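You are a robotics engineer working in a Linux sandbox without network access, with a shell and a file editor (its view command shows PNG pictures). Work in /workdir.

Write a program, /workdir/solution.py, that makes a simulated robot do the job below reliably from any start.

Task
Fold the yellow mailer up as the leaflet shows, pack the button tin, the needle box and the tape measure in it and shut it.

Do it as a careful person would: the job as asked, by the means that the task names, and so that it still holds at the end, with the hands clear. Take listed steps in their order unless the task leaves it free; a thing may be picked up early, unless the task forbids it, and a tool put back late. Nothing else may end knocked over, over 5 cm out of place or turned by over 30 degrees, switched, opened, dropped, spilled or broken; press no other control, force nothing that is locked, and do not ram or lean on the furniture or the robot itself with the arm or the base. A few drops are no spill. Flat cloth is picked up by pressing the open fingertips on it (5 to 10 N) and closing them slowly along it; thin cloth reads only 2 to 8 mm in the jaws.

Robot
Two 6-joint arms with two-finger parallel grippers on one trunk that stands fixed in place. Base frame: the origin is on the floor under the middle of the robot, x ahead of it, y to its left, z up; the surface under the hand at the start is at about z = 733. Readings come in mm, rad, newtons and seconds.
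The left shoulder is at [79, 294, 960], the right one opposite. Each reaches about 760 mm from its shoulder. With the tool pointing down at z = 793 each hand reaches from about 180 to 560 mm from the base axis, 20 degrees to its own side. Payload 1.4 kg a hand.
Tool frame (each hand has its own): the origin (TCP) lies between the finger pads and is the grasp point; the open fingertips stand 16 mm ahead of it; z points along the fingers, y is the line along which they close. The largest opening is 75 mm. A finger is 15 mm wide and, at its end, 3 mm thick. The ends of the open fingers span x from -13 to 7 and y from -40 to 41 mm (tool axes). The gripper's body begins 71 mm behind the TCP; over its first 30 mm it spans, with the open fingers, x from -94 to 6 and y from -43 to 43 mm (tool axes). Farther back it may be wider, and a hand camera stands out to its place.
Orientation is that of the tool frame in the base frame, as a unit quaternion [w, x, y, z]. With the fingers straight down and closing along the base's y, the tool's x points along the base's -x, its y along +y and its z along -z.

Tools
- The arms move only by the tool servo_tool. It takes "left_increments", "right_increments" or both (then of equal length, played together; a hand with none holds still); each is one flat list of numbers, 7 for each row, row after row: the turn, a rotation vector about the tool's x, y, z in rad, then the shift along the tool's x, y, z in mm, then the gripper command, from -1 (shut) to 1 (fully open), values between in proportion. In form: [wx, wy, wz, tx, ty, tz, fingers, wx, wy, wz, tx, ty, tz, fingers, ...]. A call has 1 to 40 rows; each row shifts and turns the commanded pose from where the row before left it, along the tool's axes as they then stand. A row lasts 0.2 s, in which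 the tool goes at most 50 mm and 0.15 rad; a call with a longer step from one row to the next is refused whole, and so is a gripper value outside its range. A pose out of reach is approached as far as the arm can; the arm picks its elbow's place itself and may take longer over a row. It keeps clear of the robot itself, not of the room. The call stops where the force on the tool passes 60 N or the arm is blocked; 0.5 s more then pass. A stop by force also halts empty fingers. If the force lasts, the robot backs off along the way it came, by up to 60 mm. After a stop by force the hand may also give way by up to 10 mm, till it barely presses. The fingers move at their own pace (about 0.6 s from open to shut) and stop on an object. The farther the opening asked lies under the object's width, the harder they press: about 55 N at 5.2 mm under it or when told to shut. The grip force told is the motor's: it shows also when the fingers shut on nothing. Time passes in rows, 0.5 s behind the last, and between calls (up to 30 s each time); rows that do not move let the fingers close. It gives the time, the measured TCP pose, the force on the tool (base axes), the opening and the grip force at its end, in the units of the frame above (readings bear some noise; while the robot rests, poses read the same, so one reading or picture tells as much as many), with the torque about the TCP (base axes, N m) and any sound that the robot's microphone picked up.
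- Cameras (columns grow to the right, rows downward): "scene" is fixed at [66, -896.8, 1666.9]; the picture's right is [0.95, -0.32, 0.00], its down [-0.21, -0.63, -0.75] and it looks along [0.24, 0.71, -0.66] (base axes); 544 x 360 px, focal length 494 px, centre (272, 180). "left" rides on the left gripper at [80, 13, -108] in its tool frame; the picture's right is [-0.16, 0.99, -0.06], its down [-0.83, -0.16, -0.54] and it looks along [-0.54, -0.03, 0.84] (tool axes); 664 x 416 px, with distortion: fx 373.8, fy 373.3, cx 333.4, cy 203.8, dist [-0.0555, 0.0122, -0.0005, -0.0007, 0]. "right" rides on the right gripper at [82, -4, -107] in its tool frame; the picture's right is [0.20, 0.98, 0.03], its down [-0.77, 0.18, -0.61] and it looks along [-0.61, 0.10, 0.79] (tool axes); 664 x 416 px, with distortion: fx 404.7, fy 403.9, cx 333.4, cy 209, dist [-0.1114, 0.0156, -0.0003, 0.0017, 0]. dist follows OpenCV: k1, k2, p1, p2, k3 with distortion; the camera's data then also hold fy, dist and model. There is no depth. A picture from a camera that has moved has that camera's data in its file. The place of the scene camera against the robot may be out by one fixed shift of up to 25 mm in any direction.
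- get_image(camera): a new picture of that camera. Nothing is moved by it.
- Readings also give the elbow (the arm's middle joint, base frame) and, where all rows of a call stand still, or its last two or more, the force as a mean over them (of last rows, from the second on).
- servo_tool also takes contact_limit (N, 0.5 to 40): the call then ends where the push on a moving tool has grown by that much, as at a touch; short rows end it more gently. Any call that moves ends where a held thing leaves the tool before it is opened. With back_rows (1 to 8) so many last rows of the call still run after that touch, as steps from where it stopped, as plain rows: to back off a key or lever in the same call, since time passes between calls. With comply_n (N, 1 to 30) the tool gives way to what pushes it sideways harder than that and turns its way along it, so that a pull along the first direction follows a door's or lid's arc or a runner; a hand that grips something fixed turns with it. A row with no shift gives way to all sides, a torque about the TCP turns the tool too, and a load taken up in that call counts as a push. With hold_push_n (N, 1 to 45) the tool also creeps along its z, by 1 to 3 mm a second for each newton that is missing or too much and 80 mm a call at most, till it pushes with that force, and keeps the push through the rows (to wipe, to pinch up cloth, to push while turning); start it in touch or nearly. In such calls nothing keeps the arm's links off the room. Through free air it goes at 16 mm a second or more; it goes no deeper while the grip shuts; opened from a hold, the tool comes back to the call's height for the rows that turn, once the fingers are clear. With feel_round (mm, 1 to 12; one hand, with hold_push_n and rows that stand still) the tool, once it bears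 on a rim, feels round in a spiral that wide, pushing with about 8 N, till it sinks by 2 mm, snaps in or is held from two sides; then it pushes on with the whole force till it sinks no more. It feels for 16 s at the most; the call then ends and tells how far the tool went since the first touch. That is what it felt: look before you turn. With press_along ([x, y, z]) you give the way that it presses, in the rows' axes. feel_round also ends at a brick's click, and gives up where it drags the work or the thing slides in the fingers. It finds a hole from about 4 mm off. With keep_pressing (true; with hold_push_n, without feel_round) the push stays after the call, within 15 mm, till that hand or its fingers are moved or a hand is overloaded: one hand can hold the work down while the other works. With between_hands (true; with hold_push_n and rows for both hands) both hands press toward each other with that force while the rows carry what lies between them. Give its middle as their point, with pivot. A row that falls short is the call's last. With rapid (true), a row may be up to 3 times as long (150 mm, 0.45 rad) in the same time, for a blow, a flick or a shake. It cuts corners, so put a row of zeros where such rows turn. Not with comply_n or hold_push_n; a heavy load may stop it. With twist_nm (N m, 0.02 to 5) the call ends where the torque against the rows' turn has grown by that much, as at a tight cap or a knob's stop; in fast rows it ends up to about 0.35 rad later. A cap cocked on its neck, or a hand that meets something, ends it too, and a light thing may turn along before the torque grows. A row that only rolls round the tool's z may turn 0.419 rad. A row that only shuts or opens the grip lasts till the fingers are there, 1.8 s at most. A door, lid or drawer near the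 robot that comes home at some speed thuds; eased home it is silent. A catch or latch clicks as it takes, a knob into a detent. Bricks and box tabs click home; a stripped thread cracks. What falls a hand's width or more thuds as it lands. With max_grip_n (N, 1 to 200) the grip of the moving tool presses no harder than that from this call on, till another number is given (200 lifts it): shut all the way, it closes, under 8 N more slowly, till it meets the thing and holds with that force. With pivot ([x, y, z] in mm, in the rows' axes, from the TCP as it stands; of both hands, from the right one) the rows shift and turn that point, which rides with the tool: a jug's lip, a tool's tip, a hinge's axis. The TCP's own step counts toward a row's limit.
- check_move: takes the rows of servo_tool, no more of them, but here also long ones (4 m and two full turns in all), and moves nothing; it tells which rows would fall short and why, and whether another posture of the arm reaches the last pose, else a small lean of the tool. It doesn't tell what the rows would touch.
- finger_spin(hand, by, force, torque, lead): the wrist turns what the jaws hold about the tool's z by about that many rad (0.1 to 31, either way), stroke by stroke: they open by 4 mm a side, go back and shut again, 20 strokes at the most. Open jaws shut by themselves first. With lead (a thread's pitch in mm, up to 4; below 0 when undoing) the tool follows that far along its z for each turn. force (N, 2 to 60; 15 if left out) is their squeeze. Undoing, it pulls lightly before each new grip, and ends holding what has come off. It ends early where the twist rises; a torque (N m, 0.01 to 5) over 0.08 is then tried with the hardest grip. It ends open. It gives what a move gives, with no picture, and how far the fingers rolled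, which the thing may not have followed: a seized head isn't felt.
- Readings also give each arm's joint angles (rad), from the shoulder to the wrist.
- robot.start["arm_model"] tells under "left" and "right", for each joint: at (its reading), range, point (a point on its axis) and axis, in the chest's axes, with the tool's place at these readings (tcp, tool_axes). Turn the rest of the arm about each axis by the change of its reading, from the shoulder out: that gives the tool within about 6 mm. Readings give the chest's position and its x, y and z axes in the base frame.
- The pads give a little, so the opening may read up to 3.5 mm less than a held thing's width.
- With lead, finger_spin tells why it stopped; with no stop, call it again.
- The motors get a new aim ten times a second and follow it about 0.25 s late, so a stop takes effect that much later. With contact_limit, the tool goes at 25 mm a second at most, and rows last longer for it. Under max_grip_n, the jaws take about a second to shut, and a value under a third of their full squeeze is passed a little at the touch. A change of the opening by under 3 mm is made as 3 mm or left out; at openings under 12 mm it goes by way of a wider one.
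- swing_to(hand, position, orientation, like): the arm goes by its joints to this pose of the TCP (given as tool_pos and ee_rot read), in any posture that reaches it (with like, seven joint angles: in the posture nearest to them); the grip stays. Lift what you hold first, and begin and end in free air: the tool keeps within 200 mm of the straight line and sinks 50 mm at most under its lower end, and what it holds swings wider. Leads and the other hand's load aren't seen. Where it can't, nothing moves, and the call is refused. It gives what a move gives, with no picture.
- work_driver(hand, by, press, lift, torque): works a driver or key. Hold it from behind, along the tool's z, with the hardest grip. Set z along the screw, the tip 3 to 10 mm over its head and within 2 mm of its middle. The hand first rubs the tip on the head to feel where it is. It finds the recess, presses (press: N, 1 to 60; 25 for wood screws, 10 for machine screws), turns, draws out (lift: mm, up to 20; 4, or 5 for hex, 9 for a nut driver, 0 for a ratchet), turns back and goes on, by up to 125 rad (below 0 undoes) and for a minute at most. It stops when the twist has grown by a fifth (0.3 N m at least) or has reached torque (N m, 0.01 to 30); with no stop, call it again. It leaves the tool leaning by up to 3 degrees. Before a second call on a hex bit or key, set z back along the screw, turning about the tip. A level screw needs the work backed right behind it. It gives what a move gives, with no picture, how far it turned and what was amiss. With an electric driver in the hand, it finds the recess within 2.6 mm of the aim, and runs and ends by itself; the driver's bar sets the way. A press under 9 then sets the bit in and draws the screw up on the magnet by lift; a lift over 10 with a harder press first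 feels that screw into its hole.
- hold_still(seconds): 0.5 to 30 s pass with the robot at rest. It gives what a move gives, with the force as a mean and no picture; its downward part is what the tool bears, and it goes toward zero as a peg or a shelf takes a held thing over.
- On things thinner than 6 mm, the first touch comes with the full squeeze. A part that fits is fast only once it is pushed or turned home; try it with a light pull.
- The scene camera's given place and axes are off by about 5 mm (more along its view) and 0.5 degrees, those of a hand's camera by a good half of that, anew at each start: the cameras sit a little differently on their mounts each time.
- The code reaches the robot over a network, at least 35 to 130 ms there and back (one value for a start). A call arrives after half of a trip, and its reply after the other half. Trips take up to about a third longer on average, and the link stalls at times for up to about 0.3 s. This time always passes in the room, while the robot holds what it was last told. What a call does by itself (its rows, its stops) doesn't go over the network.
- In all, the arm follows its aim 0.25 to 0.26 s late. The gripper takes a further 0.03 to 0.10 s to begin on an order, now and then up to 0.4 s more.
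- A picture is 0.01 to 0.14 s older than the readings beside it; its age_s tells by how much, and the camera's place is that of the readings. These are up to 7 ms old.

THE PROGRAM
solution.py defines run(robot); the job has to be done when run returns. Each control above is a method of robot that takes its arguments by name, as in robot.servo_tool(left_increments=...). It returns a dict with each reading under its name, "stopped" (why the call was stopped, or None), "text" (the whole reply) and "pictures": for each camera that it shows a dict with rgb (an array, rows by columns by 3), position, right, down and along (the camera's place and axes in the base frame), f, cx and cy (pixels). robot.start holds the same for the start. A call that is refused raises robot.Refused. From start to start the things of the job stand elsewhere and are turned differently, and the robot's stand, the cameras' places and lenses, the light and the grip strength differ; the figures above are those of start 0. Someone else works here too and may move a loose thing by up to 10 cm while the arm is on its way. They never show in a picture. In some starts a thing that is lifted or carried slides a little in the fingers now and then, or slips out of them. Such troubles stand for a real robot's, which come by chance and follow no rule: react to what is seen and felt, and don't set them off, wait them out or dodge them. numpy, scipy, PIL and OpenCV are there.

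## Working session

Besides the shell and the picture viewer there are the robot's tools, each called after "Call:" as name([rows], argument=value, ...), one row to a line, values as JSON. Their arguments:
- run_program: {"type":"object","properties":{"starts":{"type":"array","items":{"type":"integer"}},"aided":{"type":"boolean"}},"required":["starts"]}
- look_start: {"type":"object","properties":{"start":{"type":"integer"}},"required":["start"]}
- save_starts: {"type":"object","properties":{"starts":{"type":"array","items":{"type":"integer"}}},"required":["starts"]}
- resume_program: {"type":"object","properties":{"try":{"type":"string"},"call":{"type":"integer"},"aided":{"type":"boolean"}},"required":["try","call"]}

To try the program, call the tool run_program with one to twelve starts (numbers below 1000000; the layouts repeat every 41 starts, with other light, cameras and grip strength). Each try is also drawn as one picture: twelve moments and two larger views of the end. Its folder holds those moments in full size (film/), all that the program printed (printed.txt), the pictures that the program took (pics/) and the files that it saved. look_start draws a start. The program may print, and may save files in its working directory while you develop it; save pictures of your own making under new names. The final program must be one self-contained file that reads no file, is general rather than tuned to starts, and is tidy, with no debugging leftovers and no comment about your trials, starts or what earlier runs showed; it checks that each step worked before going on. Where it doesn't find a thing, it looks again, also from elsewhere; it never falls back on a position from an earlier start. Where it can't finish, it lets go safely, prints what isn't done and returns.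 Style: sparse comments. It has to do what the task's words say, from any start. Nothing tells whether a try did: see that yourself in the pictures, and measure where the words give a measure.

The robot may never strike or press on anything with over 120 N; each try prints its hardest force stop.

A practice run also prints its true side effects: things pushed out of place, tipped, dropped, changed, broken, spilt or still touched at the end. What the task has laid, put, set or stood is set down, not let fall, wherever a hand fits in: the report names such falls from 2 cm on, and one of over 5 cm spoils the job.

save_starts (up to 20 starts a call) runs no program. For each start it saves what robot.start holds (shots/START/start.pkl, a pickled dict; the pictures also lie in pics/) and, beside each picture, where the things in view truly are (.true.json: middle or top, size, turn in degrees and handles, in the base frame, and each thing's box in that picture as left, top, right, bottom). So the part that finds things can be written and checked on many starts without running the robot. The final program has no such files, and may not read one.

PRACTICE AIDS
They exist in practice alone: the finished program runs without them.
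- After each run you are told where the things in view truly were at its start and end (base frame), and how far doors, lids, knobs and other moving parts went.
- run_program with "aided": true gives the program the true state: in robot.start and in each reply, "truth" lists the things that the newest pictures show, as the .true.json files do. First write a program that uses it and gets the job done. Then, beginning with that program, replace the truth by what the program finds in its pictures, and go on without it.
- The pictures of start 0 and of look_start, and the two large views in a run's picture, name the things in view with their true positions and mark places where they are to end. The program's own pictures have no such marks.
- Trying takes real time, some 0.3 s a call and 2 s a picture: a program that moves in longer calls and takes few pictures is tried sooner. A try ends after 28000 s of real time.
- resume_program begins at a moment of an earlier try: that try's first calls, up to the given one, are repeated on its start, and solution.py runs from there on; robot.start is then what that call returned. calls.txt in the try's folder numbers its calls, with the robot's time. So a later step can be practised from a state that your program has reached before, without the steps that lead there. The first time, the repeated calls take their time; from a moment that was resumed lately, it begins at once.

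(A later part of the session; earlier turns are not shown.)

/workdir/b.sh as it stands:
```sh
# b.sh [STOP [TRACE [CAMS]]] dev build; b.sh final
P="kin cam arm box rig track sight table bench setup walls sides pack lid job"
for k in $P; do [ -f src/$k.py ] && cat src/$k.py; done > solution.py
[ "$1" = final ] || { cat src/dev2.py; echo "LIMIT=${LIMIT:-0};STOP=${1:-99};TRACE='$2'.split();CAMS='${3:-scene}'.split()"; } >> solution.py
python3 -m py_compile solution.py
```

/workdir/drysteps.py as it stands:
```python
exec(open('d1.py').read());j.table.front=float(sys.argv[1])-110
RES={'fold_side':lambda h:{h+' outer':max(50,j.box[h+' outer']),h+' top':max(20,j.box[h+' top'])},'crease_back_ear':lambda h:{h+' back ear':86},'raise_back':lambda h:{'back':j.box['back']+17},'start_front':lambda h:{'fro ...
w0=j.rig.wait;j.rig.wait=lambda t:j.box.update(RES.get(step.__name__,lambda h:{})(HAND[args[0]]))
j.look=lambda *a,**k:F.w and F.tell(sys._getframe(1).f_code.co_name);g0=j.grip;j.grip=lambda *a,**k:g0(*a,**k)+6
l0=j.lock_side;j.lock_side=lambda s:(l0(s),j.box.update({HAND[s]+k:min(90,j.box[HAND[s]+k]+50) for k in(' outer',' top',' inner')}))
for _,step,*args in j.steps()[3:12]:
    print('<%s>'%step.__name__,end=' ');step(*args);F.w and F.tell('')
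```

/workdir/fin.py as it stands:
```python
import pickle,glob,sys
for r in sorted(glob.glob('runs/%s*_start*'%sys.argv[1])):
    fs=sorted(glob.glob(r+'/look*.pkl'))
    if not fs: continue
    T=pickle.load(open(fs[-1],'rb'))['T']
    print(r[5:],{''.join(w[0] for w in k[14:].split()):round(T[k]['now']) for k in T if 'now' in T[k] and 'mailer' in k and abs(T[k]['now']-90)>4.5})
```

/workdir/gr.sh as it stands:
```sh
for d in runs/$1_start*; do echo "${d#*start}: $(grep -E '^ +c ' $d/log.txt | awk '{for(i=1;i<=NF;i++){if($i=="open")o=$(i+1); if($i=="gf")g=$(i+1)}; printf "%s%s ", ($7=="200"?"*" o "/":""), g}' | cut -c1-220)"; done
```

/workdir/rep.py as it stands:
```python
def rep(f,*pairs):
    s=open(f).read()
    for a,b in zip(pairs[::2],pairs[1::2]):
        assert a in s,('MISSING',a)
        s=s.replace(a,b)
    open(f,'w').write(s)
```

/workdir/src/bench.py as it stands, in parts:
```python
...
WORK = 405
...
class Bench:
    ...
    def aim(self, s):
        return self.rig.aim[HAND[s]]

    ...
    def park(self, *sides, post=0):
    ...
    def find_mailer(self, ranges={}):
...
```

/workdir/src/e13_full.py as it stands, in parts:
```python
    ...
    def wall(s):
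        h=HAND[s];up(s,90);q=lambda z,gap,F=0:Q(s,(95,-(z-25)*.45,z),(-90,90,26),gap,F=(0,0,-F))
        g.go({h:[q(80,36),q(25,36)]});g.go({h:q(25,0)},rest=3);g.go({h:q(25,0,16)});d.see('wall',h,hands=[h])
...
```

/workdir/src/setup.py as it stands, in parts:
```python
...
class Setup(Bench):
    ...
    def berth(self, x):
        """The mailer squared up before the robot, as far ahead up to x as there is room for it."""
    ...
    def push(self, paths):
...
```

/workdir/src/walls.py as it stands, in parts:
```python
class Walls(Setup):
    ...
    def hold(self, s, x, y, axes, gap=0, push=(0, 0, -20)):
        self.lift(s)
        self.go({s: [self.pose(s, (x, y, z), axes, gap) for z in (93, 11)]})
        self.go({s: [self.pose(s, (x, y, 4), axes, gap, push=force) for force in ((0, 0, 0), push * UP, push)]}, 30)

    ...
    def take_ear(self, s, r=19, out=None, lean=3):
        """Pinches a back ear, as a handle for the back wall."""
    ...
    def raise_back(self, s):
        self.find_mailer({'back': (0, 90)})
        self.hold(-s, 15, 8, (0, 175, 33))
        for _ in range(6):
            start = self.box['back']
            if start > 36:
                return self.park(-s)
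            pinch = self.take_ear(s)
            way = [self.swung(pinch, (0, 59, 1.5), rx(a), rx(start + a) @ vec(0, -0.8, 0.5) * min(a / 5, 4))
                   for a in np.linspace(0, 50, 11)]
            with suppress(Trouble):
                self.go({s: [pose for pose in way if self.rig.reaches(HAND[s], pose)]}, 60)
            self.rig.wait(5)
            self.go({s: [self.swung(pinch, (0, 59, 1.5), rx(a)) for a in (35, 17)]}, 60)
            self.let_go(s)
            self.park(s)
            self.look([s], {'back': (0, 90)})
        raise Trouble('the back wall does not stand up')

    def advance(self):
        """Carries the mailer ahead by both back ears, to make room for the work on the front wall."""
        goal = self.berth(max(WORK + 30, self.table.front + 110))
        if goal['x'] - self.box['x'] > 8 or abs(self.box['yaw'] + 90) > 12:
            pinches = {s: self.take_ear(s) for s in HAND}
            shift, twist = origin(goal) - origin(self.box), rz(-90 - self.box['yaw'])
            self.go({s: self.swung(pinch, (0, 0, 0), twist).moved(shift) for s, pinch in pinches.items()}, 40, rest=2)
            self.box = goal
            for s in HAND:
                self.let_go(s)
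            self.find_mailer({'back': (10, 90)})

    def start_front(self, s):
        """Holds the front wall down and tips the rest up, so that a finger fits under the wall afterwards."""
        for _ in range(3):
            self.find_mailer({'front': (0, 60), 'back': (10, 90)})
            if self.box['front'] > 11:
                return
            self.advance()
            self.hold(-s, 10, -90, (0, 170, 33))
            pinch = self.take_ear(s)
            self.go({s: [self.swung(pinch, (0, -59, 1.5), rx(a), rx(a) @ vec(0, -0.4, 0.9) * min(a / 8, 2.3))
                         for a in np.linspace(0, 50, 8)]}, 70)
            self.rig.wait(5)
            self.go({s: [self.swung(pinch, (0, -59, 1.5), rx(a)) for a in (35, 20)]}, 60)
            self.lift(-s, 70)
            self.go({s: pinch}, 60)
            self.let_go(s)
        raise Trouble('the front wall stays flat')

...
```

```bash
cd /workdir && for d in runs/136_start* runs/127_start* runs/119_start* runs/116_start*; do echo -n "$d "; grep -E " raise_back [0-9]" $d/log.txt | head -4 | sed -E 's/.*: (b=[^ ]*) (box[^ ]*).*/\1 \2/' | tr '\n' ' '; echo; done; sed -n 268,296p runs/136_start27/calls.txt | cut -c1-250
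```

```text
runs/136_start100 b=17~16 box(397,1,-91) b=33~31 box(397,1,-91) b=41~39 box(397,1,-91) 
runs/136_start106 b=17~16 box(405,5,-89) b=33~31 box(404,5,-88) b=42~41 box(403,7,-87) 
runs/136_start16 b=17~16 box(352,1,-90) b=33~36 box(351,1,-89) b=42~41 box(350,2,-88) 
runs/136_start27 b=17~17 box(309,-2,-87) b=30~28 box(309,-3,-87) b=30~29 box(309,-2,-87) b=31~30 box(309,-2,-87) 
runs/136_start48 b=17~16 box(397,0,-91) b=33~32 box(396,0,-91) b=41~41 box(395,1,-89) 
runs/136_start53 b=17~16 box(405,5,-91) b=32~35 box(405,6,-91) b=41~41 box(405,6,-90) 
runs/136_start57 b=17~16 box(346,0,-91) b=33~31 box(344,0,-90) b=41~41 box(344,0,-89) 
runs/136_start83 b=17~15 box(401,2,-91) b=32~31 box(400,3,-91) b=41~41 box(399,3,-90) 
runs/136_start87 b=17~16 box(349,-2,-89) b=33~32 box(348,-2,-88) b=42~42 box(347,-1,-88) 
runs/136_start90 b=18~17 box(346,-1,-90) b=33~34 box(346,-1,-90) b=42~41 box(346,0,-89) 
runs/136_start93 b=17~15 box(402,2,-92) b=33~30 box(398,3,-91) b=41~40 box(399,3,-91) 
runs/136_start97 b=17~17 box(391,0,-87) b=33~32 box(390,0,-87) b=41~41 box(388,1,-85) 
runs/127_start41 b=17~16 box(393,-1,-90) b=33~31 box(393,-1,-90) b=42~41 box(393,-1,-90) 
runs/127_start43 b=17~16 box(396,1,-90) b=33~31 box(395,1,-90) b=42~40 box(395,1,-90) 
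runs/127_start45 b=17~16 box(375,4,-91) b=33~32 box(375,5,-90) b=42~42 box(376,5,-90) 
runs/127_start48 b=17~16 box(397,4,-90) b=33~32 box(395,5,-89) b=42~42 box(394,6,-88) 
runs/127_start53 b=17~16 box(398,6,-89) b=32~35 box(397,6,-89) b=40~40 box(396,7,-88) 
runs/127_start57 
runs/127_start63 b=17~16 box(393,3,-90) b=33~31 box(392,3,-90) b=41~41 box(393,3,-90) 
runs/127_start66 b=17~16 box(364,3,-91) b=33~33 box(364,4,-91) b=41~40 box(363,4,-91) 
runs/127_start69 b=17~16 box(400,5,-89) b=33~31 box(398,6,-88) b=41~41 box(397,6,-87) 
runs/127_start76 b=17~16 box(371,-4,-91) b=33~35 box(371,-4,-91) b=41~41 box(370,-4,-91) 
runs/119_start14 b=17~16 box(389,2,-89) b=33~33 box(389,2,-89) b=42~42 box(390,2,-89) 
runs/119_start16 b=17~16 box(341,0,-89) b=33~34 box(340,0,-88) b=41~43 box(338,0,-86) 
runs/119_start24 b=17~16 box(403,6,-92) b=33~32 box(403,6,-92) b=41~40 box(403,6,-92) 
runs/119_start25 
runs/119_start36 b=17~16 box(394,-1,-88) b=33~31 box(393,-1,-87) b=42~44 box(393,-1,-87) 
runs/119_start37 b=17~16 box(341,6,-90) b=33~31 box(341,6,-90) b=42~41 box(341,6,-90) 
runs/119_start38 b=17~16 box(389,-7,-90) b=33~32 box(389,-7,-90) b=42~41 box(389,-6,-90) 
runs/119_start40 b=17~16 box(407,4,-90) b=33~36 box(406,4,-90) b=41~41 box(406,5,-90) 
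runs/116_start24 b=17~16 box(403,2,-93) b=33~32 box(403,2,-93) b=42~48 box(403,2,-93) 
runs/116_start25 
runs/116_start26 b=17~15 box(407,10,-91) b=32~30 box(405,11,-90) b=41~41 box(404,11,-89) 
runs/116_start28 b=17~16 box(400,6,-90) b=33~36 box(400,6,-90) 
runs/116_start29 b=17~16 box(398,4,-90) b=33~32 box(398,4,-90) b=42~42 box(398,4,-89) 
runs/116_start31 b=17~16 box(400,3,-89) b=33~36 box(400,3,-89) b=41~41 box(400,3,-89) 
runs/116_start32 b=17~16 box(352,0,-90) b=33~36 box(352,0,-90) b=42~42 box(353,0,-90) 
runs/116_start33  303  456s raise_back 328 0.95: b=18~16 LbE=89 box(403,3,-92) err(7,-1,-1) r e(1,-6,0) P(0,0,-20) g0 b=34~30 box(402,2,-92) b=42~36 box(402,2,-92) 
runs/116_start34 b=17~16 box(387,4,-92) b=33~32 box(387,4,-92) b=42~42 box(388,4,-92) 
runs/116_start36 
268 367.8 s servo_tool
269 370.2 s servo_tool
270 372.2 s servo_tool
271 373.4 s servo_tool
272 375.0 s servo_tool
273 377.8 s servo_tool
274 383.4 s hold_still
275 385.1 s servo_tool
276 386.3 s servo_tool
277 388.1 s servo_tool
278 389.3 s servo_tool
279 391.1 s servo_tool
280 392.1 s hold_still
281 392.2 s get_image
282 394.5 s servo_tool
283 395.7 s servo_tool
284 397.3 s servo_tool
285 399.9 s servo_tool
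286 405.4 s hold_still
287 407.0 s servo_tool
288 408.2 s servo_tool
289 410.2 s servo_tool
290 411.2 s servo_tool
291 412.9 s servo_tool
292 414.0 s hold_still
293 414.2 s get_image
294 416.4 s servo_tool
295 417.6 s servo_tool
296 419.2 s servo_tool
```

```bash
cd /workdir && for d in runs/*_start27 runs/*_start68; do echo "$d"; grep -E "square_up:|raise_back [0-9]|start_front:|shut:|end:" $d/log.txt | head -8 | cut -c1-120; done; cat src/table.py; cat src/job.py; cat src/box.py
```

```text
runs/111_start27
 637  842s end: box(283,-109,-63) err(0,0,0) l e(0,-6,8) P(0,0,0) g75
runs/114_start27
 175  232s square_up: box(323,-2,-89) err(3,-2,-1)
 289  396s raise_back 331 0.95: b=18~17 box(323,-1,-88) err(0,0,0) r e(2,-2,1) P(0,0,-20) g0
 301  418s raise_back 306 0.92: b=33~31 box(322,-1,-88) err(-1,0,0) r e(2,-3,1) P(0,0,-20) g0
 313  440s raise_back 303 0.91: b=41~40 box(322,-1,-88) err(0,0,1) r e(2,-3,1) P(0,0,-20) g0
 358  518s start_front: box(438,-3,-89) err(-2,-4,0)
 601  915s end: box(411,-5,-86) err(0,-2,1)
runs/115_start27
 163  214s square_up: box(307,-2,-88) err(3,-1,-1)
 277  379s raise_back 330 0.93: b=17~17 box(308,-2,-87) err(0,0,0) r e(2,-6,0) P(0,0,-20) g0
 289  401s raise_back 295 0.88: b=33~31 box(308,-2,-88) err(-1,0,0) r e(2,-6,0) P(0,0,-20) g0
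 354  499s raise_back 290 0.89: b=41~40 LbE=89 box(306,7,-84) err(-1,0,0) r e(0,-3,1) P(0,0,-20) g0
 399  577s start_front: box(439,-4,-90) err(-1,-4,0)
1068 1497s shut: box(418,-1,-87) err(-1,-4,0)
runs/136_start27
 167  228s square_up: box(309,-3,-88) err(3,-1,-1)
 281  392s raise_back 344 0.97: b=17~17 box(309,-2,-87) err(-1,0,0) r e(-1,-3,0) P(0,0,-20) g0
 293  414s raise_back 310 0.91: b=30~28 box(309,-3,-87) err(-1,0,0) r e(-1,-3,0) P(0,0,-20) g0
 305  435s raise_back 316 0.93: b=30~29 box(309,-2,-87) err(0,1,0) r e(-1,-3,0) P(0,0,-20) g0
 317  456s raise_back 308 0.91: b=31~30 box(309,-2,-87) err(-1,0,0) r e(-1,-3,0) P(0,0,-20) g0
 329  478s raise_back 311 0.92: b=31~30 box(309,-2,-87) err(-1,1,0) r e(-1,-3,0) P(0,0,-20) g0
 341  499s raise_back 313 0.93: b=32~30 box(309,-2,-87) err(-1,0,0) r e(-1,-4,0) P(0,0,-20) g0
 370  546s raise_back 305 0.91: b=32~30 box(309,-2,-87) err(-1,0,1) r e(-1,-2,1) P(0,0,-20) g0
runs/*_start68


THINGS = {'needle box': (40, 17, 20), 'button tin': (26, 26, 23.5), 'tape measure': (25, 25, 19.5)}
Tones = namedtuple('Tones', 'bare red white green')


class Thing:
    def __init__(self, name, p, yaw=0.0):
        self.name, self.p, self.yaw, self.scale = name, p, yaw, 1.0
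        self.half, self.height = vec(*THINGS[name][:2], 0), THINGS[name][2]
        self.round = self.half[0] == self.half[1]

    def outline(self, margin=0.0):
        corners = [rz(a)[0] for a in range(0, 360, 20)] if self.round else [(1, 1, 0), (-1, 1, 0), (-1, -1, 0), (1, -1, 0)]
        return (np.array(corners) * (self.scale * self.half + margin)) @ rz(self.yaw).T + self.p

    def distance(self, points):
        flat = abs((points - self.p) @ rz(self.yaw))[..., :2]
        return np.linalg.norm(flat, axis=-1) - self.half[0] if self.round else (flat - self.half[:2]).max(-1)


def tones(view, z):
    """Sorts the pixels by how their colour differs from the table's."""
    uv, seen = view.project(GRID[80:155:2, ::2] + z * UP)
    col, row = uv[seen].astype(int).T
    level = np.log(cv2.GaussianBlur(view.smooth, (0, 0), 1) + 12)
    table = level[row, col][(view.free[row, col] > 0) & (view.card[row, col] == 0)]
    r, g, b = cv2.split(level - np.median(table if len(table) > 30 else level[view.votes.repeat(2, 0).repeat(2, 1) < 0], 0))
    warm, light = r - g, (r + g + b) / 3
    white = (light > 0.3) & (g - b < 0.42) & (warm < 0.5) & (r - b > 0.15)
    red = (warm > 0.5 + 0.4 * np.maximum(g - b, 0)) & (level[..., 0] - level[..., 1] > 0.4)
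    bare = (r - b < 0.17) & (abs(g - b) < 0.17) & (abs(light + 0.15) < 0.65)
    return Tones(bare, red, white, (g - b > 0.22) & (warm < 0.08))


def blur(layer, kernel):
    return cv2.filter2D(layer, -1, (kernel / kernel.sum()).astype('f4'), borderType=cv2.BORDER_CONSTANT)


def stamp(thing, margin):
    corners = np.round(((thing.outline(margin) - thing.p)[:, 1::-1] / 4 + 16) * 16).astype('i4')
    return cv2.fillPoly(np.zeros((33, 33)), [corners], 1, shift=4)


def plan_view(views, layers, z):
    """Lays layers of several pictures out on the grid; near pictures count most."""
    weights = [from_above(v, v.free, z) * (300 / np.linalg.norm(GRID + z * UP - v.p, axis=2)) ** 6 for v in views]
    return [sum(from_above(v, layer, z) * w for v, layer, w in zip(views, same, weights)) / (sum(weights) + 1e-4)
            for same in zip(*layers)]


def find_things(views, z, where=True):
    """For each thing, how well the likeliest of the given cells fits it, and the thing there."""
    bare, red, white, green, card, seen = plan_view(views, [(*tones(v, z), v.card, v.free) for v in views], z + 20)
    on_table = blur(bare + card - 0.55 * seen, np.ones((33, 33))) > 0
    near = where & on_table & (np.hypot(GRID[..., 0] - 60, abs(GRID[..., 1]) - 300) < 740)
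    found = {}
    for name in THINGS:
        for yaw in range(0, 180, 12 if name == 'needle box' else 180):
            thing = Thing(name, np.zeros(3), yaw)
            body, ring = stamp(thing, -3), stamp(thing, 16) - stamp(thing, 7)
            if name == 'button tin':
                score = np.minimum(blur(red + white, body), 2 * blur(red, body)) - 1.5 * blur(red, ring)
            elif name == 'tape measure':
                score = (np.minimum(blur(red + white - 2 * green, body), 1.4 * blur(white, body)) - 1.5 * blur(white, ring)
                         + np.minimum(blur(red, stamp(thing, -15)) - 0.25, 0))
            else:
                score = (1.2 * blur(white + green - 2 * red, body) - blur(white + green / 2, ring)
                         + 5 * (np.minimum(blur(green, stamp(thing, 3)), 0.08) + np.minimum(blur(white, body), 0.1) - 0.18))
            cell = np.unravel_index(np.where(near, score, -9).argmax(), score.shape)
            if name not in found or score[cell] > found[name][0]:
                found[name] = score[cell], Thing(name, GRID[cell] + z * UP, yaw)
    return found


def fit_thing(views, masks, thing):
    """Lays the thing's outline on what the masks mark; gives it, and the share of it that is marked."""
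    def shaped(d):
        other = copy.copy(thing)
        other.p, other.yaw = thing.p + (*d[:2], 0), thing.yaw + 2 * d[2]
        other.scale = np.clip(1 + d[3] / 60, 0.88, 1.12)
        return other

    def marks(d):
        foot, out = shaped(d).outline(), []
        for view, mask in zip(views, masks):
            uv, seen = view.project(np.r_[foot, foot + thing.height * UP])
            if seen.any():
                hull = cv2.convexHull(np.round(uv * 16).astype('i4'))
                inside = cv2.fillPoly(np.zeros(mask.shape, 'u1'), [hull], 1, shift=4) > 0
                out.append(mask[inside & (view.free > 0)])
        return np.concatenate(out + [[0]])

    best = climb(lambda d: (marks(d) - 0.6).sum(), np.zeros(4), (5, 2, 0.7))
    return shaped(best), marks(best).mean()


class Table:
    """The front edge of the table, and how far each place lies from what stands on it besides the job's things."""

    def __init__(self, views, blank, things):
        layers = [(tones(v, blank['z']).bare, v.card, v.free) for v in views]
        bare, card, seen = plan_view(views, layers, blank['z'])
        own = cv2.dilate(footprint(blank), np.ones((7, 7)))
        for thing in things:
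            own |= np.linalg.norm((GRID - thing.p)[..., :2], axis=2) < thing.half[0] + 25
        votes = np.where(own, 0.02, 2 * bare - seen - 0.05)[:110, 75:275]
        x, y = GRID[:110, 75:275, 0], GRID[:110, 75:275, 1]
        self.front, self.skew = max(((a, b) for a in range(120, 400, 4) for b in np.arange(-0.3, 0.3, 0.015)),
                                    key=lambda line: votes[x > line[0] + line[1] * y].sum())
        taken = (bare < 0.4 * seen) & (own == 0) & (self.depth(GRID) > 60)
        taken = cv2.morphologyEx(taken.astype('u1'), cv2.MORPH_OPEN, np.ones((5, 5)))
        self.distance = 4 * cv2.distanceTransform(1 - taken, cv2.DIST_L2, 5)

    def depth(self, p):
        return p[..., 0] - self.front - self.skew * p[..., 1]

    def room(self, points):
        cells = np.clip(np.round((points - GRID[0, 0])[..., :2] / 4).astype(int), 0, np.array(GRID.shape[:2]) - 1)
        return self.distance[cells[..., 0], cells[..., 1]].min()


class Job(Lid):
    def steps(self):
        return [('finding everything', self.survey), ('squaring the blank up', self.square_up),
                ('measuring the blank', self.study),
                *((HAND[s] + ' back ear', self.crease_back_ear, s) for s in HAND), ('back wall', self.raise_back, -1),
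                ('creasing the front wall', self.start_front, -1), ('front wall', self.raise_front, 1),
                *((HAND[s] + ' front ear', self.sweep_front_ear, s) for s in HAND),
                *((HAND[s] + ' side wall', self.fold_side, s) for s in HAND),
                *(('packing the ' + name, self.pack, name) for name in LAYOUT),
                *((HAND[s] + ' lid wing', self.fold_wing, s) for s in HAND),
                ('tuck flap', self.crease_tuck, 1), ('shutting the lid', self.shut, 1)]

    def release(self):
        """Takes the load off both hands, then opens and withdraws each as far as it will go."""
        def relax(s):
            self.go({s: self.at(s).moved(gap=self.aim(s).gap)}, rest=1)

        def back_off(s):
            self.let_go(s, self.at(s).gap + 16 if self.aim(s).gap == 0 and self.at(s).gap > 0.8 else 0)

        for action in (relax, back_off, self.park, self.park):
            for s in HAND:
                with suppress(Exception):
                    action(s)

    def perform(self, step, *args):
        for _ in range(3):
            try:
                step(*args)
                return True
            except Exception as why:
                print('trouble:', why)
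                self.release()
        return False


def run(robot):
    job = Job(robot)
    steps = job.steps()
    for i, (_, *step) in enumerate(steps):
        if not job.perform(*step):
            return print('not done:', ', '.join(name for name, *_ in steps[i:]))
    print('the mailer is folded, packed and shut')


def pattern():
    """The mailer's panels: parent, direction away from the crease, the crease's distance, outline."""
    def whole(*half):
        return [*half, *[(-x, y) for x, y in half[::-1]]]

    panels = {
        'base': (None, (0, 0), 0, whole((98.3, -59), (98.3, 59))),
        'front': ('base', (0, -1), 59, whole((4, -103.8), (8.5, -107.5), (10.5, -113.5), (95, -113.5), (95, -59))),
        'back': ('base', (0, 1), 59, whole((95, 59), (95, 114))),
        'lid': ('back', (0, 1), 114, whole((87, 114), (87, 228.7))),
        'tuck': ('lid', (0, 1), 228.7, whole((82, 228.7), (82, 257), (79.3, 267), (72, 274.3), (62, 277)))}
    ear = [(95, 62.3), (145.7, 62.3), (149, 66), (149, 95.7), (123.7, 109.7), (95, 111.7)]
    side = {
        'outer': ('base', 98.3, [(98.3, -60), (153.3, -60), (153.3, 60), (98.3, 60)]),
        'top': ('outer', 153.3, [(153.3, -56), (160.1, -56), (160.1, 56), (153.3, 56)]),
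        'inner': ('top', 160.1, [(160.1, -55.7), (211.7, -53), (211.7, 53), (160.1, 55.7)]),
        'back ear': ('back', 95, ear),
        'front ear': ('front', 95, [(x, -y) for x, y in ear[::-1]]),
        'wing': ('lid', 87, [(87, 116.7), (95, 118), (105, 124.3), (116.7, 138.3), (132, 165), (132, 205.7),
                             (87, 221.4)])}
    for hand, s in (('right', 1), ('left', -1)):
        for name, (parent, crease, outline) in side.items():
            panels[hand + ' ' + name] = (parent if parent in panels else hand + ' ' + parent, (s, 0), crease,
                                         [(s * x, y) for x, y in outline[::s]])
    return {k: (parent, vec(*u, 0), crease, np.c_[outline, np.zeros(len(outline))])
            for k, (parent, u, crease, outline) in panels.items()}


PANELS = pattern()
CREASES = [k for k in PANELS if k != 'base']
UP = vec(0, 0, 1)


def fold(angles):
    """For each panel the axes and shift that take its flat points into the mailer's frame."""
    out = {'base': (np.eye(3), vec(0, 0, 1.5))}
    for k in CREASES:
        parent, u, crease, _ = PANELS[k]
        R, t = out[parent]
        H = turn(np.radians(angles.get(k, 0.0)) * vec(u[1], -u[0], 0))
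        out[k] = R @ H, t + crease * R @ (u - H @ u)
    return outgrep: runs/*_start68/log.txt: No such file or directory
```

```bash
cd /workdir && ls runs/136_start27 runs/136_start27/film; for d in runs/1[1-3]*_start*; do echo -n "$(basename $d):"; grep -E "square_up:" $d/log.txt | head -1 | sed -E 's/.*box\(([0-9]*),.*/\1/' | tr '\n' ' '; done
```

```text
runs/136_start27:
calls.txt
film
film.png
log.txt
look0154.pkl
look0165.pkl
look0221.pkl
look0226.pkl
look0235.pkl
look0244.pkl
look0249.pkl
look0258.pkl
look0267.pkl
look0281.pkl
look0293.pkl
look0305.pkl
look0317.pkl
look0329.pkl
look0341.pkl
look0356.pkl
look0370.pkl
look0382.pkl
look0394.pkl
look0406.pkl
look0418.pkl
look0430.pkl
look0445.pkl
look0459.pkl
look0471.pkl
look0483.pkl
look0495.pkl
look0507.pkl
look0519.pkl
pics
printed.txt
s0054.png
s0058.png
s0076.png
s0081.png
s0085.png
s0100.png
s0105.png
s0109.png
s0145.png
solution.py

runs/136_start27/film:
00_0s.png
01_39s.png
02_83s.png
03_118s.png
04_163s.png
05_227s.png
06_306s.png
07_400s.png
08_554s.png
09_647s.png
10_760s.png
11_822s.png
110_start2:111_start12:396 111_start2:396 111_start22:399 111_start27:111_start30:336 111_start35:367 111_start4:372 111_start5:345 112_start4:113_start4:114_start12:395 114_start13:406 114_start14:391 114_start16:338 114_start18:396 114_start19:374 114_start22:403 114_start27:323 114_start4:370 114_start7:403 115_start15:398 115_start16:333 115_start17:399 115_start19:382 115_start20:397 115_start21:329 115_start23:406 115_start27:307 116_start24:403 116_start25:116_start26:405 116_start28:402 116_start29:397 116_start31:398 116_start32:352 116_start33:398 116_start34:387 116_start36:392 117_start36:118_start24:119_start14:391 119_start16:341 119_start24:403 119_start25:119_start36:392 119_start37:336 119_start38:389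 119_start40:407 120_start16:121_start16:122_start16:123_start16:124_start25:125_start16:126_start25:362 127_start41:392 127_start43:396 127_start45:370 127_start48:395 127_start53:397 127_start57:127_start63:393 127_start66:364 127_start69:397 127_start76:371 128_start69:129_start69:130_start57:131_start16:132_start63:133_start16:134_start16:135_start16:136_start100:398 136_start106:397 136_start16:347 136_start27:309 136_start48:393 136_start53:401 136_start57:347 136_start83:398 136_start87:346 136_start90:346 136_start93:402 136_start97:392 grep: runs/121_start16/log.txt: No such file or directory
grep: runs/122_start16/log.txt: No such file or directory
grep: runs/123_start16/log.txt: No such file or directory
grep: runs/125_start16/log.txt: No such file or directory
```

View /workdir/runs/136_start27/film.png

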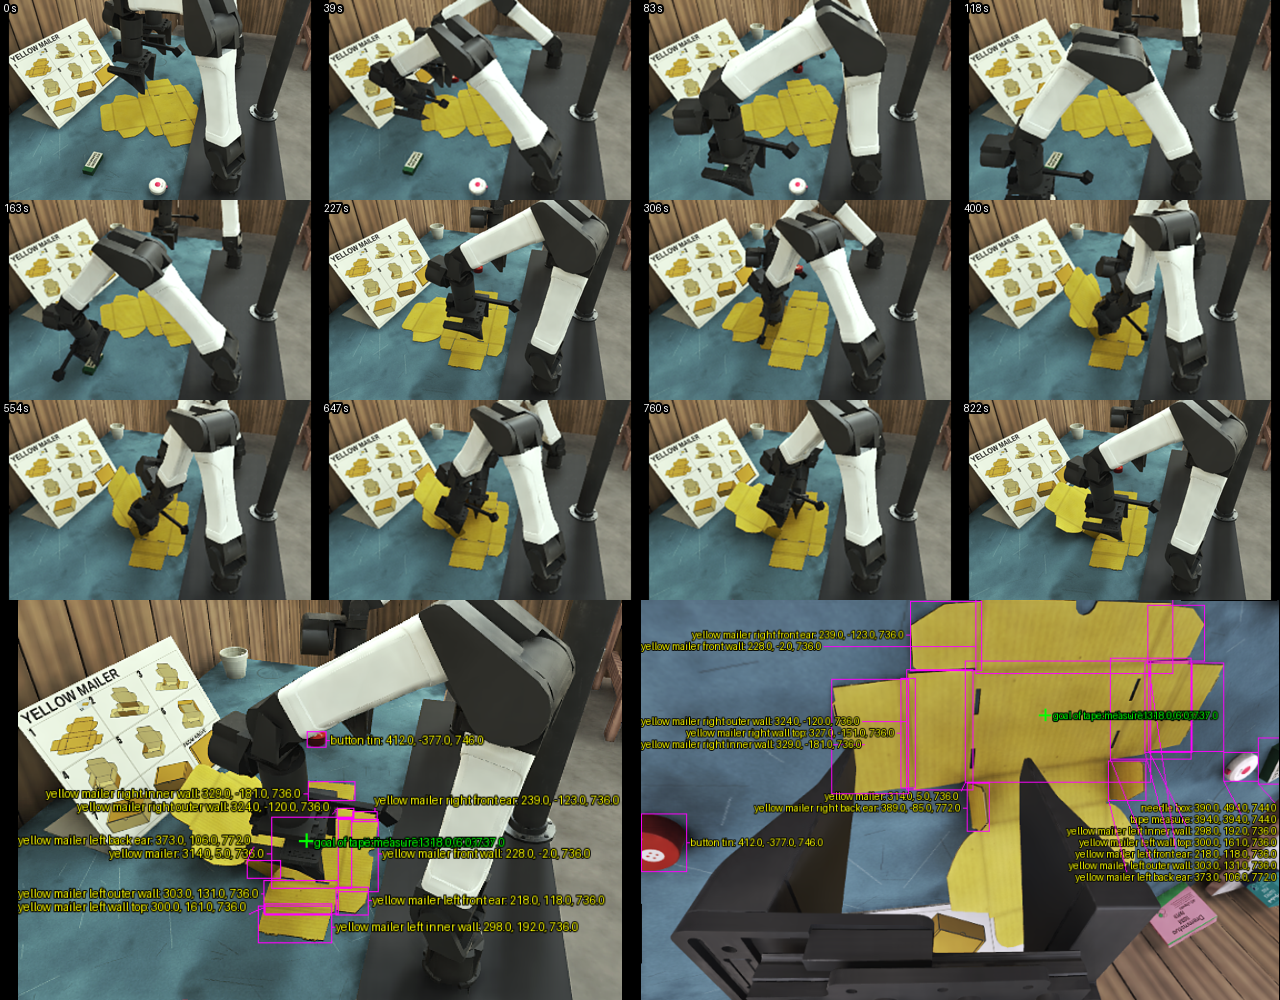

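```bash
cd /workdir && cat dry.py | head -80; cat ckl.py; sed -n '/crease_back_ear -1 call/,/start_front:/p' runs/115_start27/log.txt | cut -c1-200
```

```text
# dry.py [start]: runs solution.py on an ideal robot, reports reach and clearances
import sys,pickle,numpy as np,runpy
from scipy.spatial import cKDTree
from scipy.spatial.transform import Rotation as Rot
S={};exec(open('solution.py').read().split('import pickle')[0],S);chain,solve=S['chain'],S['solve_arm']
def cloud(h,p,R,gap):
    L=[]
    for z in np.arange(16,-60,-5.):
        t=np.interp(-z,[-16,5,50],[2.5,7,25]);xb=np.interp(-z,[-16,32,48],[-6,-50,-92])
        for x in np.linspace(xb,6,6):
            for s in(1,-1): L+=[(x,s*gap/2,z),(x,s*(gap/2+t),z)]
    L+=[(x,y,z) for x in np.linspace(-94,6,8) for y in np.linspace(-43,43,7) for z in(-71,-86)]
    L+=[(-44+32*np.cos(a),32*np.sin(a),z) for a in np.arange(0,6.28,.4) for z in range(-100,-200,-12)]
    L+=[(88+x,y,-120+z) for x in(-13,13) for y in(-13,13) for z in(-13,13)]+[(x,0,-130) for x in range(0,80,10)]
    P=chain(h,solve(h,p,R)[0])[0];u=np.random.RandomState(0).randn(60,3);u*=38/np.linalg.norm(u,axis=1)[:,None]
    z=chain(h,solve(h,p,R)[0])[1][4]*(1 if h=='left' else -1);v=u-np.outer(u@z,z);v*=31/np.linalg.norm(v,axis=1)[:,None]
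    return np.r_[np.array(L)@R.T+p,P[3]+u,(P[3]+P[4])/2+u,P[4]+86*z+v[:30],P[4]+60*z+v[30:],[P[4]+86*z]]
class Fake:
    class Refused(Exception): pass
    def __init__(s,n):
        s.start=pickle.load(open(f'shots/{n}/start.pkl','rb'));s.r=dict(s.start,text='t:',stopped=None);s.w={};s.C={};s.todo={'left':[],'right':[]}
        for h in s.todo: s.C[h]=[cloud(h,np.array(s.r[h+'_tool_pos']),S['from_quat'](s.r[h+'_ee_rot']),75)]*2
    def servo_tool(s,**k):
        def low(n,v,lim):
            if v<lim: s.w[n]=round(float(min(v,s.w.get(n,1e9))),2 if lim<1 else None)
        rows={h:np.reshape(k[h+'_increments'],(-1,7)) for h in('left','right') if h+'_increments' in k}
        for i in range(len(next(iter(rows.values())))):
            for h in rows:
                r=rows[h][i];low('step',50-np.linalg.norm(r[3:6]),0);low('turn',.15-np.linalg.norm(r[:3]),0);gap=(r[6]+1)*37.5
                (p,R),qa=s.todo[h].pop(0);a,A=chain(h,qa)[2:]
                b,B=chain(h,qa+(solve(h,p,R)[0]-qa)*S['FLEX']/(1+S['FLEX']))[2:];q=Rot.from_matrix(B).as_quat()
                s.r.update({h+'_tool_pos':list(b),h+'_ee_rot':[q[3],*q[:3]],h+'_opening':gap})
                low(h[0]+'room',solve(h,p,R)[1],.08);s.C[h]=c,_=cloud(h,p,R,gap),cloud(h,a,A,gap)
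                low(h[0]+'body',np.hypot(np.maximum(c[:,0]-135,0),np.maximum(abs(c[:,2]-835)-50,0)).min(),18)
            D=lambda a,b:cKDTree(a).query(b)[0].min()
            low('cc',D(s.C['left'][0],s.C['right'][0]),35)
            for h in rows: low('ca',D(s.C[h][0],s.C['left' if h=='right' else 'right'][1]),15)
        return dict(s.r)
    def tell(s,tag):
        print(tag,s.w or '',end='; ');s.w={}
    def hold_still(s,**k): return dict(s.r)
    def get_image(s,camera): return dict(s.r,truth=[])
F=Fake(37);Rig=S['Rig'];cmd=Rig.command;row=Rig.row;QS={'left':[],'right':[]}
def command(g,h,pose):
    o=cmd(g,h,pose);QS[h].append((o.p,o.R,g.q[h]));return o
def row2(g,h,pose):
    r=row(g,h,pose);F.todo[h].append((g.sent[h],min(QS[h][-200:],key=lambda k:np.linalg.norm(k[0]-pose.p)+100*np.linalg.norm(k[1]-pose.R))[2]));return r
Rig.row,Rig.command=row2,command
j=S['Job'](F);j.box.update(z=735,x=float(sys.argv[1]));globals().update({k:v for k,v in S.items() if k not in globals()})
j.views=lambda *s:(F.w and F.tell(sys._getframe(1).f_code.co_name)) or []
exec(sys.argv[2] if len(sys.argv)>2 else open('drysteps.py').read());F.tell('end');print()
import pickle,os,sys
src=open('solution.py').read();exec(src.split('import pickle')[0])
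def undump(f):
    class U(pickle.Unpickler):
        def persistent_load(s,x): return None if x=='robot' else globals()[x]
    return U(open(f,'rb')).load()
def cks(start): return sorted(('ck2/'+k for k in os.listdir('ck2') if k.split('_')[0]==str(start)),key=os.path.getmtime)
CK 4 crease_back_ear -1 call 258
 263  350s look_round 906 0.96: b=~-0 box(308,-3,-88) err(-1,0,0)
 277  379s raise_back 330 0.93: b=17~17 box(308,-2,-87) err(0,0,0) r e(2,-6,0) P(0,0,-20) g0
 289  401s raise_back 295 0.88: b=33~31 box(308,-2,-88) err(-1,0,0) r e(2,-6,0) P(0,0,-20) g0
  ! 293 ["left hand out of reach, approached as far as the arm can: row 7 (row 7: the arm would meet the robot's body; short by 10.0 mm and 0.122 rad)"]
  >> trouble: a move was cut short: None
  ! 298 ["left hand out of reach, approached as far as the arm can: row 1 (row 1: the arm would meet the robot's body; short by 3.0 mm and 0.017 rad)"]
      resync right (-9,-8,1) (4,2,1)
      resync left (-10,7,-1) (-3,4,-1)
 312  433s look_round FAILED: b=~31 LbE=85 box(308,-2,-88) err(-10,-10,-4) tilt32
 340  469s look_round 437 0.47: b=~-0 box(306,9,-84) err(-11,1,0) tilt32
 354  499s raise_back 290 0.89: b=41~40 LbE=89 box(306,7,-84) err(-1,0,0) r e(0,-3,1) P(0,0,-20) g0
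 358  506s raise_back: box(306,7,-84) err(-1,0,0)
CK 5 raise_back -1 call 358
 362  508s look_round 749 0.93: f=~1 b=~41 box(306,7,-84) err(-1,0,0)
 379  536s look_round 725 0.88: b=~41 box(438,-1,-91) err(-2,-4,0)
 397  573s look_round 698 0.85: f=22~22 b=~40 box(439,-4,-90) err(-1,-4,0)
 399  577s start_front: box(439,-4,-90) err(-1,-4,0)
```

```bash
cd /workdir && python3 - <<'E'
from rep import rep
rep('src/walls.py','''        self.find_mailer({'back': (0, 90)})
        self.hold(-s, 15, 8, (0, 175, 33))
        for _ in range(6):
            start = self.box['back']
            if start > 36:
                return self.park(-s)
            pinch = self.take_ear(s)
''','''        self.find_mailer({'back': (0, 90)})
        for _ in range(6):
            if self.box['back'] > 36:
                return self.park(-s)
            if self.box['back'] > 21 and self.box['x'] < 328:
                self.park(-s)
                self.advance(345)
            if not self.aim(-s).push.any():
                self.hold(-s, 15, 8, (0, 175, 33))
            start, pinch = self.box['back'], self.take_ear(s)
''','''    def advance(self):
        """Carries the mailer ahead by both back ears, to make room for the work on the front wall."""
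        goal = self.berth(max(WORK + 30, self.table.front + 110))
''','''    def advance(self, x):
        """Carries the mailer ahead by both back ears, to make room between it and the robot."""
        goal = self.berth(x)
''','''            self.advance()
''','''            self.advance(max(WORK + 30, self.table.front + 110))
''')
E
LIMIT=1500 sh b.sh 99 grips; python3 fin.py 136; sh gr.sh 136 | cut -c1-200
```

```text
136_start100 {}
136_start106 {}
136_start16 {}
136_start27 {'row': 0, 'bw': 32, 'llw': 0, 'fw': 0, 'rwt': 0, 'rfe': 0, 'liw': 0, 'riw': 0, 'lwt': 0, 'rlw': 0, 'l': 0, 'tf': 0, 'low': 0, 'lfe': 0}
136_start48 {}
136_start53 {}
136_start57 {}
136_start83 {}
136_start87 {}
136_start90 {}
136_start93 {}
136_start97 {}
100: *33.8/0.4 *33.6/3.4 *33.6/2.9 *75.0/0.1 3.0 2.6 2.9 3.0 *33.8/0.7 *33.0/11.1 10.6 10.9 10.1 10.2 
106: *32.8/1.1 *33.2/0.5 *32.6/3.6 *32.6/2.4 *74.8/0.2 3.0 3.3 3.2 3.4 
16: *33.2/0.5 *33.2/0.6 *32.5/2.4 1.8 2.0 2.1 1.7 *33.0/0.3 *33.0/0.9 *32.5/2.0 2.2 2.4 2.0 1.4 
27: *33.2/1.1 *33.3/0.9 *33.0/2.6 *33.0/2.4 *75.0/0.0 2.6 2.5 2.2 1.3 
48: *34.8/0.3 *34.8/0.3 *34.4/3.4 4.0 3.2 3.4 3.5 *34.8/3.2 2.6 2.8 2.7 3.6 
53: *34.3/3.9 3.7 3.0 3.8 1.8 *33.8/0.8 *33.6/4.5 4.8 4.1 4.5 4.4 
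57: *33.1/1.1 *32.9/3.3 3.4 3.0 3.7 3.8 *32.9/3.2 4.2 3.7 3.6 3.7 
83: *32.8/1.3 *31.9/9.0 9.0 9.2 8.8 8.7 *32.4/0.6 *32.4/0.7 *32.1/3.8 3.6 3.8 3.1 3.2 
87: *34.5/2.2 1.8 2.3 2.1 0.0 *33.8/2.1 2.3 2.1 2.1 1.5 
90: *36.9/0.3 *34.6/2.2 2.0 2.6 3.1 2.8 *35.0/0.8 *34.6/2.7 3.4 2.8 2.9 3.3 
93: *33.1/0.4 *33.1/0.8 *33.1/0.4 *32.6/3.6 3.4 3.7 2.9 3.0 *32.6/3.9 4.0 3.9 3.8 3.2 
97: *35.0/1.4 *33.8/7.1 6.2 6.5 6.3 7.1 *34.7/1.6 *33.2/7.0 6.4 6.5 6.9 6.7 
```

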